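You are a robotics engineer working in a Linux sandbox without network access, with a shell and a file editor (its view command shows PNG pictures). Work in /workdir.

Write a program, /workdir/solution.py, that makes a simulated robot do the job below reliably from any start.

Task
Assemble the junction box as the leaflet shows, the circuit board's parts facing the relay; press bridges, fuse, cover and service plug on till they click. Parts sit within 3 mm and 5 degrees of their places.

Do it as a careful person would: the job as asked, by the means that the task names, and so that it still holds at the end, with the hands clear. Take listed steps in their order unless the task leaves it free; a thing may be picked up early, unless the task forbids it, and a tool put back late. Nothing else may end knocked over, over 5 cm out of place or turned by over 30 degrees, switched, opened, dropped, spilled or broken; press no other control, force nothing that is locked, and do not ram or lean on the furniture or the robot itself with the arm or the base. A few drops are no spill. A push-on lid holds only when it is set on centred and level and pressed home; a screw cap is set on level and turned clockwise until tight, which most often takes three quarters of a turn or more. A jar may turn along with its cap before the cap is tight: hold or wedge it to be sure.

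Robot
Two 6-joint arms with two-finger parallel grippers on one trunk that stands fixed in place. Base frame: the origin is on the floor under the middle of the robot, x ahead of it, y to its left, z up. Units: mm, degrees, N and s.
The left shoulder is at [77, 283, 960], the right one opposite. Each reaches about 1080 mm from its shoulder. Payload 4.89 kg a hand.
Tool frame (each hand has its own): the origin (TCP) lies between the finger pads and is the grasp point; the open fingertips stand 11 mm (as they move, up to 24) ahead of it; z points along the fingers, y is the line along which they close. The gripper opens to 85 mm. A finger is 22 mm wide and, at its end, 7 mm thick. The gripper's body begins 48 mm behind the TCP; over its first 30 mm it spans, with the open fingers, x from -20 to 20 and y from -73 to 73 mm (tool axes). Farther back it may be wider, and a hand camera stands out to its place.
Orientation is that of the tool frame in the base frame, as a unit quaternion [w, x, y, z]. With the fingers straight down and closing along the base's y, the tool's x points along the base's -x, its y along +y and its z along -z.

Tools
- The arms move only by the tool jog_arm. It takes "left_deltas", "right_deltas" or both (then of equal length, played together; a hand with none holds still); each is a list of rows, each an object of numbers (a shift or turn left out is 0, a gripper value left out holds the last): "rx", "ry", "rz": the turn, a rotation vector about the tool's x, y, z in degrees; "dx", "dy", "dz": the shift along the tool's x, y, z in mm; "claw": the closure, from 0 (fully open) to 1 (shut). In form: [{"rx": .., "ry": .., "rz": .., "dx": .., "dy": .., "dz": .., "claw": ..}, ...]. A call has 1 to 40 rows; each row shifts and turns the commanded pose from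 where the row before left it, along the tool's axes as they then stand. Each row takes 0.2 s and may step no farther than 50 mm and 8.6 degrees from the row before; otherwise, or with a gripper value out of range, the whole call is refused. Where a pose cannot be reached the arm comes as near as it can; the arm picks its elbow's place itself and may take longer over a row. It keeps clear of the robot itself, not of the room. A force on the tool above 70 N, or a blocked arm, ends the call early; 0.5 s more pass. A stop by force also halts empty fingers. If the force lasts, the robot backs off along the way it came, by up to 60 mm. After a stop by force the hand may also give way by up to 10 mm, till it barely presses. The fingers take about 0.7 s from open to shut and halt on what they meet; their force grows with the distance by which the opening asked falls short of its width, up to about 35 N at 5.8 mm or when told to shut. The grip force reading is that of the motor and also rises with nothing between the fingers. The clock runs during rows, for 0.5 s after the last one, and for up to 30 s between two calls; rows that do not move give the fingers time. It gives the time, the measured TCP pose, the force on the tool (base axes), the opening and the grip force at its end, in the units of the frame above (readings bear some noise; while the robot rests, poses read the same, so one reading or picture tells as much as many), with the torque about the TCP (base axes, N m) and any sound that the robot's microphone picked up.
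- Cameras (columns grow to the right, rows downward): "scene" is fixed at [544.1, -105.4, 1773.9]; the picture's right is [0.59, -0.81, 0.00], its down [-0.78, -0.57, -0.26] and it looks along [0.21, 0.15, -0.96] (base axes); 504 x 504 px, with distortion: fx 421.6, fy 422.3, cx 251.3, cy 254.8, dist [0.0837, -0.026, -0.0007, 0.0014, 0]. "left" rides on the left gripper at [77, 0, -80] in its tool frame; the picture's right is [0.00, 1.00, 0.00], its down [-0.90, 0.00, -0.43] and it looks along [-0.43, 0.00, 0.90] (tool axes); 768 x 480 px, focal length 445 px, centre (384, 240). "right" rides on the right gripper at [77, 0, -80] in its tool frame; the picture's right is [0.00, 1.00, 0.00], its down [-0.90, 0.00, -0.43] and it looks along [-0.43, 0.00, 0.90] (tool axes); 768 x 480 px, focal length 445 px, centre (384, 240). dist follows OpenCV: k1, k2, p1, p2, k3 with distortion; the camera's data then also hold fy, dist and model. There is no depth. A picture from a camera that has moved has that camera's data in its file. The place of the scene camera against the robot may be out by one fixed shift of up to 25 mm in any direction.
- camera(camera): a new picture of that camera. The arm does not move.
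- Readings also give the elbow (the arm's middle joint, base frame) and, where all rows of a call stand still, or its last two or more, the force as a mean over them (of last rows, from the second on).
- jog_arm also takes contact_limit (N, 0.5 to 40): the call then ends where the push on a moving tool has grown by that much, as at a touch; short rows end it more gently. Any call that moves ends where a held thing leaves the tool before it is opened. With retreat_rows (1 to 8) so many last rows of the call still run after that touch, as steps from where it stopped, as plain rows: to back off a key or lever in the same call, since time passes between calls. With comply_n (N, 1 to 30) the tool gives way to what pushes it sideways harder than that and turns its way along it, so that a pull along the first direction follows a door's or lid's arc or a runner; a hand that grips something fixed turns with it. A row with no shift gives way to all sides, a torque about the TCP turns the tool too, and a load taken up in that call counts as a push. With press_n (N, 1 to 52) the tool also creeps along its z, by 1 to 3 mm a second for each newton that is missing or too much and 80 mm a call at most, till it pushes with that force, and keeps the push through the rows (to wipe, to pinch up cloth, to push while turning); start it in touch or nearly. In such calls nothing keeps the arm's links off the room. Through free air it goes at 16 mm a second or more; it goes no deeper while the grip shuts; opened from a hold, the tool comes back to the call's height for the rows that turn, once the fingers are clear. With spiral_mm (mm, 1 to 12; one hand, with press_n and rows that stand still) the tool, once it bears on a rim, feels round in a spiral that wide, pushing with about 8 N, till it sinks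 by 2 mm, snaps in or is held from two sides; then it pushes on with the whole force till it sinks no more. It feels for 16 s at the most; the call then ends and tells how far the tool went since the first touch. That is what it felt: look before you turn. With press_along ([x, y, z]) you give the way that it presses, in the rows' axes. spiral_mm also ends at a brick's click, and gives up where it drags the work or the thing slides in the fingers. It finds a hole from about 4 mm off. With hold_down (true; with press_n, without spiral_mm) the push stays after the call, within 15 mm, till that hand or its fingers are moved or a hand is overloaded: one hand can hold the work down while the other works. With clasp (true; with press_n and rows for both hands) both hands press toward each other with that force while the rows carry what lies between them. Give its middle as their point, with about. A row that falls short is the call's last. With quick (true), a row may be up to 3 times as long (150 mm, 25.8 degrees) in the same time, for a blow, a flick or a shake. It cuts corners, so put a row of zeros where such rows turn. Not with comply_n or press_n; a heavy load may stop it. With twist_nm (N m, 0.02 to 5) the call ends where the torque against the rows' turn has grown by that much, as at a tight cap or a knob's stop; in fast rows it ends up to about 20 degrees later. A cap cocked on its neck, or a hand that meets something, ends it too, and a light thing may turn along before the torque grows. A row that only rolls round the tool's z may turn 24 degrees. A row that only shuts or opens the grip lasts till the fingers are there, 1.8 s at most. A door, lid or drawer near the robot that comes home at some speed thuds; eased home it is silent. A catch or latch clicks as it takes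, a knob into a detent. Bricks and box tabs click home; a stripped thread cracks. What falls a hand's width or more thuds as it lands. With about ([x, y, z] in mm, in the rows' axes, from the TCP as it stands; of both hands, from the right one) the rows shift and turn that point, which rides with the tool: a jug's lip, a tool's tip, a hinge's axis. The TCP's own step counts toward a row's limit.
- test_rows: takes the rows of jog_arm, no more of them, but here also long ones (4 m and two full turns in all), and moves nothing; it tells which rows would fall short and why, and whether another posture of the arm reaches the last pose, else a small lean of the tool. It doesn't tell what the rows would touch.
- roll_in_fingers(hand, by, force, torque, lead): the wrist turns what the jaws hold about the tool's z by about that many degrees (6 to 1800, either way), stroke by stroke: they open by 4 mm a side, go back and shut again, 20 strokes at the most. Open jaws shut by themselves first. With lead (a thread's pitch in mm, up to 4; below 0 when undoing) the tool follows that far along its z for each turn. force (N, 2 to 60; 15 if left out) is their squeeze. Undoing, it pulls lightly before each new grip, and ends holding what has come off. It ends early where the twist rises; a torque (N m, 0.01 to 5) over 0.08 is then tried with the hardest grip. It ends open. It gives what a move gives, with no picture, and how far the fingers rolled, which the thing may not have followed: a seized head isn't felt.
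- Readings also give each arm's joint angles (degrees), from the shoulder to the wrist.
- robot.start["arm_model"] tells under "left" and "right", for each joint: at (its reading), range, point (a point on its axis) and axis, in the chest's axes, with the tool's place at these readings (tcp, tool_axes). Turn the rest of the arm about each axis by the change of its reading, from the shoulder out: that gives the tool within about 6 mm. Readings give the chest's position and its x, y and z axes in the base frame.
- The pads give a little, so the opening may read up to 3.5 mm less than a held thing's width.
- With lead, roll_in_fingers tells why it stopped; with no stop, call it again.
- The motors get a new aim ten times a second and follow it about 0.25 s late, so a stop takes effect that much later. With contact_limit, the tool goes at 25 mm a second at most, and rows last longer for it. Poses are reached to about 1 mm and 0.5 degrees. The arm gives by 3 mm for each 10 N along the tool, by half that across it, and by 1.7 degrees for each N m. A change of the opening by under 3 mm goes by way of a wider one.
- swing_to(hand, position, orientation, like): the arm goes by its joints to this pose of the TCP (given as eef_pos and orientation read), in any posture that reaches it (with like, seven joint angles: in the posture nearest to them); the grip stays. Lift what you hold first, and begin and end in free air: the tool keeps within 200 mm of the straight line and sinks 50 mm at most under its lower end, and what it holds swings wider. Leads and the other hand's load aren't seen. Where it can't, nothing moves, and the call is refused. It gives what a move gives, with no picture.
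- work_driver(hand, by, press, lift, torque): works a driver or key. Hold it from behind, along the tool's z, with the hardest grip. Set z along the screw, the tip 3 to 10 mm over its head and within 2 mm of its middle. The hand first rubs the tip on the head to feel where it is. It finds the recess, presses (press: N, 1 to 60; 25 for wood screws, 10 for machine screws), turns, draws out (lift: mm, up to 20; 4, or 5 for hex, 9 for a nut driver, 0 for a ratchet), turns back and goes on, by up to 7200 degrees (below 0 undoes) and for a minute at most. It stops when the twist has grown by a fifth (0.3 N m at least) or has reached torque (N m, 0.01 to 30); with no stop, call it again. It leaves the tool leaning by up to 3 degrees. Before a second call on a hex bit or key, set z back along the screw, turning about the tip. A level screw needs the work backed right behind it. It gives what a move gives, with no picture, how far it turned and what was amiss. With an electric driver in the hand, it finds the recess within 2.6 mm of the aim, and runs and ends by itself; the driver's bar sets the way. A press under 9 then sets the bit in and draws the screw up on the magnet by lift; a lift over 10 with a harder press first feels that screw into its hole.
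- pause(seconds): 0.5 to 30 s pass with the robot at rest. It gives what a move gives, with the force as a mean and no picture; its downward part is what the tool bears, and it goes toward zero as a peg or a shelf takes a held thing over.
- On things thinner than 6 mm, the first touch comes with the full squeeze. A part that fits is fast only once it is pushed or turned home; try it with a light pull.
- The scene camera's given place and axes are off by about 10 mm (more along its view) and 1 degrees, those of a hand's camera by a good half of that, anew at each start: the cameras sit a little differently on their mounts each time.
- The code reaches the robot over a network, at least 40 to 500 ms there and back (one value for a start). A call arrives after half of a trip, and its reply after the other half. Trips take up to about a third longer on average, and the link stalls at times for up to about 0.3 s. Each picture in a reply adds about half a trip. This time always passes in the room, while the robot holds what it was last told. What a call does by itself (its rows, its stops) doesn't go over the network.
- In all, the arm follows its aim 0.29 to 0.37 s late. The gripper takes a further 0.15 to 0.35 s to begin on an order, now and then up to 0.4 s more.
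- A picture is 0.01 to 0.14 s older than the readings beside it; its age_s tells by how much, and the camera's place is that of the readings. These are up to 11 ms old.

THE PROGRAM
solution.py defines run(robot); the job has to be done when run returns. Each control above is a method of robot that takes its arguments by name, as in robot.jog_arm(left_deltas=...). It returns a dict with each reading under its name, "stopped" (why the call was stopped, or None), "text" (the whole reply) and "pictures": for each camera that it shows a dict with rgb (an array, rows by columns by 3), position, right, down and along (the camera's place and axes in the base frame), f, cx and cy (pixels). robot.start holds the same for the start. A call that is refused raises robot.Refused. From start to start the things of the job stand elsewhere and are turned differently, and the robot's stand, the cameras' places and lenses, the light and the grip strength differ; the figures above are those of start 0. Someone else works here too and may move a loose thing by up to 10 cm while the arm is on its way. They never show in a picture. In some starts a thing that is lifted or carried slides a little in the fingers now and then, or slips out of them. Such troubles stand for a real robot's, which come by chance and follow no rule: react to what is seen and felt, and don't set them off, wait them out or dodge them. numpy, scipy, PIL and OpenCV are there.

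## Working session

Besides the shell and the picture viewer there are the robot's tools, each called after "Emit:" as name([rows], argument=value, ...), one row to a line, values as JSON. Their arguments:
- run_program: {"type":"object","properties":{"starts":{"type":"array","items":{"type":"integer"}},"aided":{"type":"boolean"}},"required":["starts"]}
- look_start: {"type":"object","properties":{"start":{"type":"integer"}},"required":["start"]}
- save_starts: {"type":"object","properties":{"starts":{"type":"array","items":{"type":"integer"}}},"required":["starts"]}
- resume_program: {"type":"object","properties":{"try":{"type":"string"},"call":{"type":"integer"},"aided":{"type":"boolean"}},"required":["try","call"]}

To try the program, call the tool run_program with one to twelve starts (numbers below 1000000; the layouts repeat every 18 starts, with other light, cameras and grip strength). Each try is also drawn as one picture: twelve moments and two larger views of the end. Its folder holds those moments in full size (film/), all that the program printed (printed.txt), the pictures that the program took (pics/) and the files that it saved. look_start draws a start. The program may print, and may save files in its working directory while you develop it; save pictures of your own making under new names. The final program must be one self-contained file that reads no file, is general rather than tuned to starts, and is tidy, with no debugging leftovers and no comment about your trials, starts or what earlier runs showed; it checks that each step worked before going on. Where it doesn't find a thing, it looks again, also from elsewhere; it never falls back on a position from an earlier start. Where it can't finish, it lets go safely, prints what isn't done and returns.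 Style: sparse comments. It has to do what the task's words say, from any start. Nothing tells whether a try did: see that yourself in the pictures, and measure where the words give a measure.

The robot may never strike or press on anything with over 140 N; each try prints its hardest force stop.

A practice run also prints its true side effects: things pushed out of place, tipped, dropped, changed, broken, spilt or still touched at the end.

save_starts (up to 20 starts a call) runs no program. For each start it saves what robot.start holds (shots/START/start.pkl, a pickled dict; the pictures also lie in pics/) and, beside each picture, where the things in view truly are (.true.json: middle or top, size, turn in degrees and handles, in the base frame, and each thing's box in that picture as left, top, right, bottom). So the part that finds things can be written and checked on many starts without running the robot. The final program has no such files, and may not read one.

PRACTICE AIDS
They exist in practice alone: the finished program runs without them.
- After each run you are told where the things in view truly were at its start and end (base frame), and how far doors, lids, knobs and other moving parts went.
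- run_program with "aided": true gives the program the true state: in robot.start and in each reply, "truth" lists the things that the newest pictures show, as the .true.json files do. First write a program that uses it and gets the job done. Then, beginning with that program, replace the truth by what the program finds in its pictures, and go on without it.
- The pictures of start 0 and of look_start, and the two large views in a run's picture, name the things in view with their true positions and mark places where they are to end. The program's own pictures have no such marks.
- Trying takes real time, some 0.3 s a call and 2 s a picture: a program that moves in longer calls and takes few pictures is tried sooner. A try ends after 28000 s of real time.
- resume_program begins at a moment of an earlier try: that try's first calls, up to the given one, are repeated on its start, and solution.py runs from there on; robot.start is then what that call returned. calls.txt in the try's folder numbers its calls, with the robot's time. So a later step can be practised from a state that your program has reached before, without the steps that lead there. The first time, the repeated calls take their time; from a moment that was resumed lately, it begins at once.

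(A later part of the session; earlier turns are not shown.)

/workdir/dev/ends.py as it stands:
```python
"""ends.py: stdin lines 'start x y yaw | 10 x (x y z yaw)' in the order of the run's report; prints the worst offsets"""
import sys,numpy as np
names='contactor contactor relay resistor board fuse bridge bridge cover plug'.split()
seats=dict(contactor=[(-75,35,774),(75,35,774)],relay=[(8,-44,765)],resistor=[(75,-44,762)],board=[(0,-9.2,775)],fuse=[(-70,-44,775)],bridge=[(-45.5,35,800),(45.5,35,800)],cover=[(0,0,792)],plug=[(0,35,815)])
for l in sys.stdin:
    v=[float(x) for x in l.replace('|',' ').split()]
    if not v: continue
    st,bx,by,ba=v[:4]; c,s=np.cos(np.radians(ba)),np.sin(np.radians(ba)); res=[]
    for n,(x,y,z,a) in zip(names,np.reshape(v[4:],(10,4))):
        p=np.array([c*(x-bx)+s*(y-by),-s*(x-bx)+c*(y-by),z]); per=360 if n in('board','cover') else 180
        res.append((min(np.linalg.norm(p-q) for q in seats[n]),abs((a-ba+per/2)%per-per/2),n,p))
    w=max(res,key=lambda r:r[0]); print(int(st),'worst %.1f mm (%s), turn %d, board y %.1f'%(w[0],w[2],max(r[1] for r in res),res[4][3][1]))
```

```bash
cd /workdir && cmp solution.py tmp/final_v4.py && echo same && python3 dev/ends.py <<'E'
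424 599 34 8 | 669 79 774 -172 520 59 774 8 614 -8 765 7 680 1 762 8 600 25 775 8 536 -19 776 8 640 75 800 -172 549 63 800 8 599 34 792 8 595 69 815 -172
425 779 -54 -112 | 840 2 774 67 783 -137 774 67 735 -45 765 -113 710 -107 762 -113 770 -51 775 -112 765 28 775 -112 829 -25 800 67 794 -109 800 67 779 -54 792 -113 811 -67 815 67
426 754 -16 -77 | 771 65 774 103 805 -81 774 103 713 -34 765 103 728 -99 762 103 745 -18 775 -77 695 42 775 103 778 36 800 -77 798 -52 800 103 754 -16 792 -77 788 -8 815 103
427 750 130 -84 | 792 59 774 95 778 208 774 96 706 118 765 -84 713 51 762 96 741 129 775 -84 700 195 775 -84 780 178 800 -84 789 88 800 95 750 130 792 -84 785 133 815 96
428 824 111 -97 | 869 180 774 -98 849 31 774 82 780 108 765 82 771 42 762 -98 815 111 775 -97 789 186 775 -98 853 61 800 82 864 151 800 -98 824 111 792 -98 859 106 815 -98
429 752 36 -22 | 835 40 774 -22 695 96 774 -22 743 -8 765 158 805 -33 762 158 748 28 775 -22 670 22 775 -22 723 86 800 158 807 52 800 -22 752 36 792 -22 765 69 815 -22
430 771 -1 -91 | 804 -76 774 89 807 74 774 -91 726 -8 765 89 725 -75 762 89 762 0 775 -91 728 70 775 89 805 -47 800 89 806 44 800 -91 771 -1 792 -91 806 -1 815 89
431 665 59 2 | 589 92 774 2 739 98 774 2 675 16 765 -178 742 18 762 2 665 50 775 2 597 13 775 -178 709 96 800 -178 618 93 800 2 665 59 792 2 664 94 815 -178
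432 844 146 -99 | 867 67 774 -99 890 215 774 -99 799 145 765 -99 789 78 762 81 835 147 775 -99 812 222 775 81 872 96 800 -99 886 186 800 -99 844 146 792 -99 879 141 815 -99
433 787 35 10 | 708 58 774 -170 855 83 774 9 803 -6 765 -171 868 5 762 -171 789 26 775 10 726 -19 775 9 737 62 800 9 826 77 800 -170 787 35 792 9 782 70 815 -171
434 660 78 -92 | 693 1 774 88 697 151 774 89 616 71 765 88 614 3 762 88 651 78 775 -92 619 149 775 88 693 31 800 88 696 122 800 89 660 78 792 -92 695 76 815 -92
435 637 85 6 | 559 112 774 -175 709 127 774 6 650 42 765 -174 716 48 762 -174 639 76 775 6 572 35 775 -174 589 116 800 6 679 124 800 -174 637 85 792 6 634 120 815 6
E
for d in runs/043_* runs/044_*; do echo -n "$d clicks: "; grep -ci click $d/calls.txt; done | head -30; head -5 runs/044_start428/calls.txt | cut -c1-250; grep -n -i 'stop' runs/044_start428/calls.txt | cut -c1-200 | head -40; grep -n 'open(\|import ' solution.py
```

```text
same
424 worst 1.1 mm (fuse), turn 1, board y -9.1
425 worst 0.8 mm (fuse), turn 1, board y -9.5
426 worst 0.6 mm (bridge), turn 0, board y -9.2
427 worst 1.2 mm (relay), turn 1, board y -9.1
428 worst 1.6 mm (contactor), turn 1, board y -8.9
429 worst 0.8 mm (fuse), turn 0, board y -8.9
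430 worst 0.9 mm (contactor), turn 0, board y -9.0
431 worst 1.4 mm (contactor), turn 0, board y -9.0
432 worst 0.8 mm (resistor), turn 0, board y -9.0
433 worst 1.8 mm (contactor), turn 1, board y -9.2
434 worst 1.7 mm (resistor), turn 1, board y -9.0
435 worst 1.3 mm (bridge), turn 1, board y -9.2
runs/043_start412 clicks: 0
runs/043_start413 clicks: 0
runs/043_start414 clicks: 0
runs/043_start415 clicks: 0
runs/043_start416 clicks: 0
runs/043_start417 clicks: 0
runs/043_start418 clicks: 0
runs/043_start419 clicks: 0
runs/043_start420 clicks: 0
runs/043_start421 clicks: 0
runs/043_start422 clicks: 0
runs/043_start423 clicks: 0
runs/044_start424 clicks: 0
runs/044_start425 clicks: 0
runs/044_start426 clicks: 0
runs/044_start427 clicks: 0
runs/044_start428 clicks: 0
runs/044_start429 clicks: 0
runs/044_start430 clicks: 0
runs/044_start431 clicks: 0
runs/044_start432 clicks: 0
runs/044_start433 clicks: 0
runs/044_start434 clicks: 0
runs/044_start435 clicks: 0
1 3.5 s jog_arm
2 7.9 s jog_arm
3 10.6 s jog_arm
4 10.7 s camera
5 13.4 s jog_arm
2:from collections import Counter
3:from dataclasses import dataclass
4:from functools import cache, cached_property
5:from itertools import combinations, islice, product
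7:import cv2
8:import numpy as np
9:from numpy.linalg import inv, norm
10:from scipy.ndimage import gaussian_filter
11:from scipy.optimize import least_squares
12:from scipy.sparse import coo_matrix
13:from scipy.sparse.csgraph import dijkstra
14:from scipy.spatial.distance import cdist
15:from scipy.spatial.transform import Rotation
267:    def open(self):
```

View /workdir/runs/044_start428/film.png

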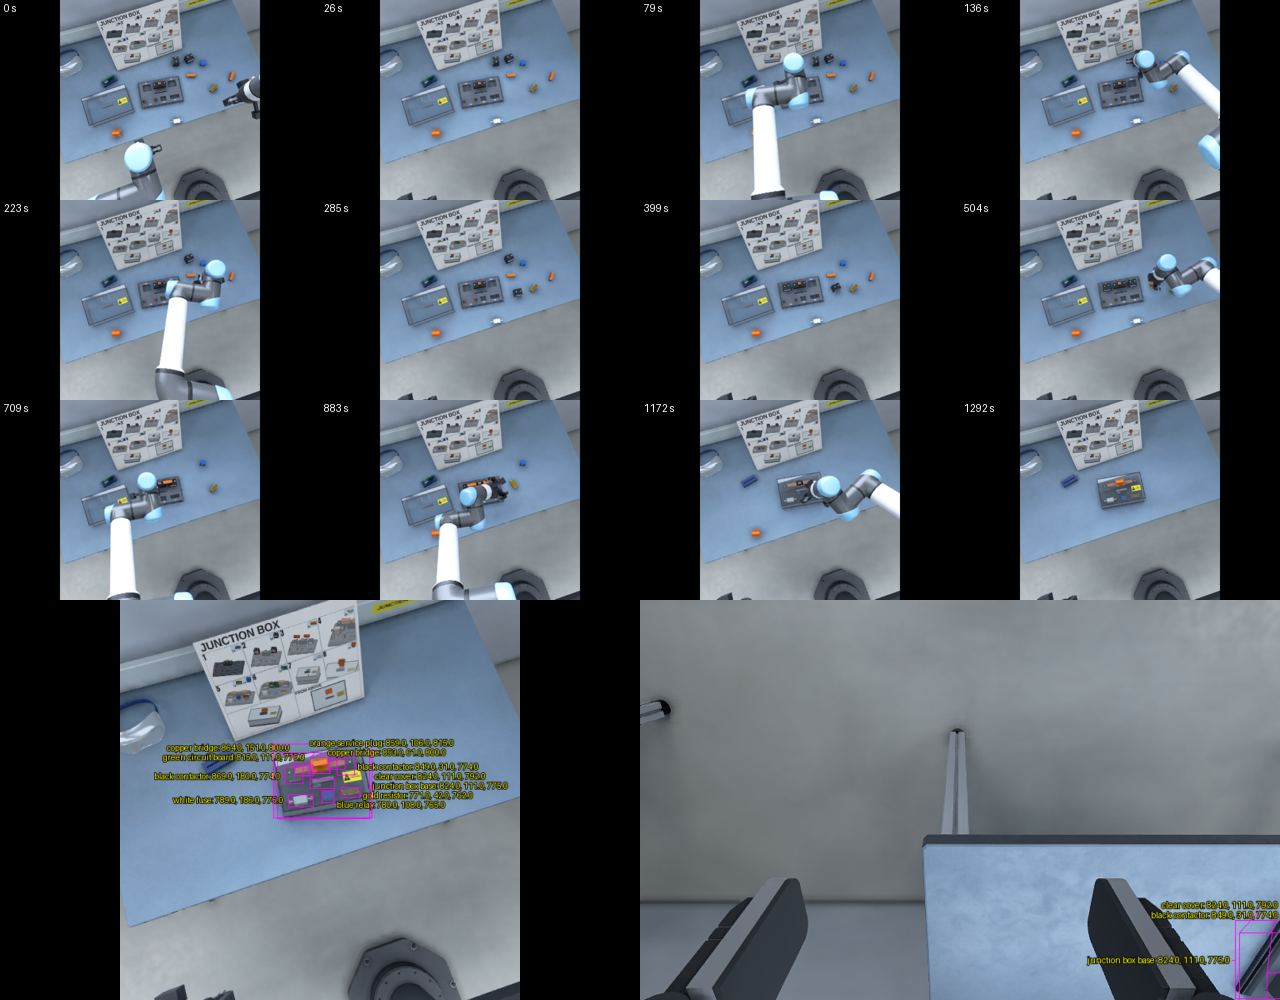

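```bash
cd /workdir && grep -n -i 'click' solution.py; sed -n 1935,2109p solution.py; rm -rf __pycache__; cmp solution.py runs/044_start435/solution.py && echo 'identical to the tested file'; cat runs/043_*/printed.txt runs/044_*/printed.txt | sed -E 's/the (contactor|resistor|bridge|cover|service plug|circuit board) /a part /' | sort | uniq -c
```

```text
206:    clicks: bool = False
818:               if thing.kind is BASE and not seat.clicks]
1014:        self.clicked = False
1081:        self.clicked |= "snap" in str(reply.get("heard"))
1712:                    and off[2, 3] < (seat.entry - 4 if seat.clicks else 2):
1716:                elif seat.clicks:
1920:            arm.clicked = False
1922:            if not arm.holding or (height() > 2 and not arm.clicked):
1924:            if arm.clicked or height() < (seat.entry - 3 if seat.clicks else 2 + 7 * (seat.kind is BOARD)):
1931:            if seat.clicks and not arm.clicked:
1946:        elif seat.clicks and not arm.clicked:
1986:            arm.clicked = False
2001:        if seat.clicks:
2007:        """Each part has to show in its seat; one that does not click, from two sides at least."""
2011:            while len(views) < (1 if seat.clicks else 2) or not self.shows_seated(seat, views):
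            bench.loose.append(part)
        else:
            bench.fitted[seat] = part
        if seat.kind is BOARD:
            arm.creep(shifted(arm.aim, z=-12), 0.7, 3)
        if plan.grip.width < THIN:
            self.rock(arm, part)
        load.opening = min(plan.grip.width + 12, plan.opening)
        self.let_go(arm)
        if seat.kind is BOARD and plan.grip.width > THIN:
            self.prop_up(part)
        elif seat.clicks and not arm.clicked:
            self.press(seat)

    def rock(self, arm, board):
        """The board tips toward its parts as far as its wide slot lets it, unless its foot stands against that wall.

        Loose fingers rock its top away, which levers the foot there, and bring it back upright."""
        arm.open_to(7)
        tool = inv(board.T) @ arm.T
        tip = apply(tool, corners(finger_boxes(arm.gap)))[..., 2].min() + 1
        arm.settle(board.T @ shifted(tool, y=2 - tool[1, 3]))
        for y, limit in ((tip * np.tan(np.radians(14)) - SLOT / 2 + arm.gap / 2, 3), (0.9 - arm.gap / 2, None)):
            arm.creep(board.T @ shifted(tool, y=y - tool[1, 3]), 1, limit)
        board.T = board.T @ pose(y=-1, roll=1)

    def way_to(self, part):
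        """A hand that gets at a part on the base, and its pose there, if there is one."""
        return islice(((arm, part.T @ grip.T) for grip, arm in product(grips(part.kind), self.arms)
                       if grip.cost < 45 and takes(self.bench, arm, grip, part.T, part)), 1)

    def prop_up(self, board):
        """Sets the board upright where it leans in its slot."""
        for arm, tool in self.way_to(board):
            self.move(arm, shifted(tool, z=50))
            arm.open_to(28)
            arm.settle(shifted(tool, z=28))
            if not arm.creep(tool, 3, 4)["stopped"]:
                self.rock(arm, board)
                arm.open_to(14)
            arm.creep(shifted(arm.aim, z=35), 5)

    def press(self, seat):
        """Presses a part home with the shut fingertips."""
        part = self.bench.fitted[seat]
        for arm, tool in self.way_to(part):
            _, _, y, _, top = seat.kind.grips[0]
            tool[:3, 3] = apply(part.T, [0, y, top]) - fingertip(0) * tool[:3, 2]
            self.move(arm, shifted(tool, z=seat.entry + 25))
            arm.open_to(0)
            arm.settle(shifted(tool, z=seat.entry + 10))
            arm.clicked = False
            arm.creep(shifted(tool, z=-20), 1.5, 40)
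            arm.creep(shifted(tool, z=seat.entry + 25), 5)

    def shows_seated(self, seat, views):
        """Whether pictures show a part in its seat, and do not show it much better with one end propped up."""
        kind, part, top = seat.kind, self.bench.fitted[seat], pose(z=seat.kind.size[2])
        views, others = [view for view in views if tells_of(view, part)], self.bench.shapes([part])
        freedom = [.6, .3, .4, 4, .3, .5] if kind is BOARD else [.6, .6, .6, .5, .5, .7]
        T, share = fit(views, kind, part.T, part.T @ pose(z=seat.entry), freedom, others)
        if share < 0.45 or apart(T @ top, part.T @ top)[0] > 2.3:
            return False
        if kind is BOARD:
            way = board_way_round(views, T, others)
            return way is None or apart(way, T)[1] < 90
        if seat.clicks:
            return True
        T, rival = fit(views, kind, part.T, part.T @ top, [2, 2, 2, 4, 4, 2], others)
        return rival < share + 0.25 or apart(T, part.T)[1] < 5

    def inspect(self, *seats):
        """Each part has to show in its seat; one that does not click, from two sides at least."""
        bench, views = self.bench, []
        for seat in sorted(seats, key=lambda seat: seat.kind is not BOARD):
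            most = len(views) + 4
            while len(views) < (1 if seat.clicks else 2) or not self.shows_seated(seat, views):
                if len(views) == most:
                    self.lose(bench.fitted.pop(seat))
                    raise Trouble(f"the {seat.name} is not in its seat")
                views.append(self.find_base(bench.fitted[seat], views))

    # ------------------------------------------------------------ the steps

    def put_away(self, arm):
        """Sets the load down: where it hangs if it is ill held over a free place or can't be carried off, else in the open."""
        bench, load = self.bench, arm.load
        load.mishaps += 1
        self.follow_slide(arm)
        thing = Thing(load.kind, arm.T @ load.T)
        below = shifted(thing.T, z=bench.floor - apply(thing.T, load.kind.points)[:, 2].min())
        free = bench.gaps(np.pad(apply(below, load.kind.skin), ((0, 0), (0, 1)))).min() > 15
        grip = min(grips(load.kind), key=lambda grip: sum(apart(grip.T, inv(load.T))))
        goal = None if load.mishaps > 3 or (load.doubtful and free) else next(free_places(bench, arm, grip, thing), None)
        if goal is None:
            self.lower(arm, below)
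        else:
            if arm.reaches(higher := shifted(arm.aim, z=25)) and arm.T[2, 3] < bench.floor + 130:
                arm.creep(higher, 3, 12)
            self.set_down(arm, goal)

    def free_hands(self):
        """After a mishap: notes what was dropped, backs the empty hands off and sets down what is still held."""
        bench = self.bench
        for arm in sorted(self.arms, key=lambda arm: arm.holding):
            if arm.holding:
                self.put_away(arm)
                continue
            if arm.load:
                self.missing.append((arm.load.kind, apply(arm.T @ arm.load.T, arm.load.kind.middle)[:2]))
                arm.load = None
            if arm.T[2, 3] < bench.floor + 130:
                arm.creep(arm.aim @ pose(z=-50), 6)

    def step(self, seat):
        bench = self.bench
        if seat.kind is BOARD and not bench.board_is_out:
            self.find_board()
        if self.missing or not bench.all_of(seat.kind):
            kind, near = self.missing.pop() if self.missing else (seat.kind, bench.base.middle[:2])
            if not bench.has_all(kind):
                self.search(kind, near)
            return
        if seat.kind is COVER and bench.stands(bench.all_of(COVER)[0]):
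            self.inspect(*bench.fitted)
        plan = self.choose(seat)
        plan.arm.failures[plan.grip] += 1
        self.pick(plan)
        if plan.staged is not None:
            self.set_down(plan.arm, plan.staged)
        else:
            self.insert(self.hand_over(plan.arm, seat) if plan.seated is None else plan, seat)
        if seat in bench.fitted:
            self.inspect(seat)
        plan.arm.failures.clear()

    def attempt(self, action, *arguments):
        """Whether an action went through; after a mishap the hands are freed first."""
        try:
            if self.upset:
                self.free_hands()
                self.upset = False
            action(*arguments)
        except (Trouble, self.robot.Refused, ArithmeticError, LookupError, ValueError, cv2.error) as trouble:
            print(f"Mishap: {trouble}")
            self.upset = True
        return not self.upset

    def open_seats(self):
        return [seat for seat in SEATS if seat not in self.bench.fitted]

    def assemble(self):
        steps = Counter()
        while (seats := self.open_seats()) and steps[seats[0]] < MOST_STEPS:
            steps[seats[0]] += 1
            if not self.attempt(self.step, seats[0]):
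                any(self.attempt(self.find_base) for _ in range(2))

    def withdraw(self):
        for arm in self.arms:
            self.move(arm, arm.rest)

    def finish(self):
        """Leaves the hands empty and clear, and tells what is not done."""
        self.upset |= any(arm.load for arm in self.arms)
        any(self.attempt(self.withdraw) for _ in range(4))
        seats = self.open_seats()
        print("Not done: " + ", ".join(seat.name for seat in seats) if seats else "The junction box is assembled.")


def run(robot):
    job = Job(robot)
    if any(job.attempt(job.survey) for _ in range(3)):
        job.assemble()
    job.finish()
identical to the tested file
      1 Mishap: a part did not come up as it should
      2 Mishap: a part has slid too far in the fingers
      6 Mishap: a part is not where it was
     10 Mishap: a part slipped out
      1 Mishap: a part was not gripped
      1 Mishap: the right arm was stopped on its way
      1 Mishap: there is no place for the hands to meet
     24 The junction box is assembled.
```

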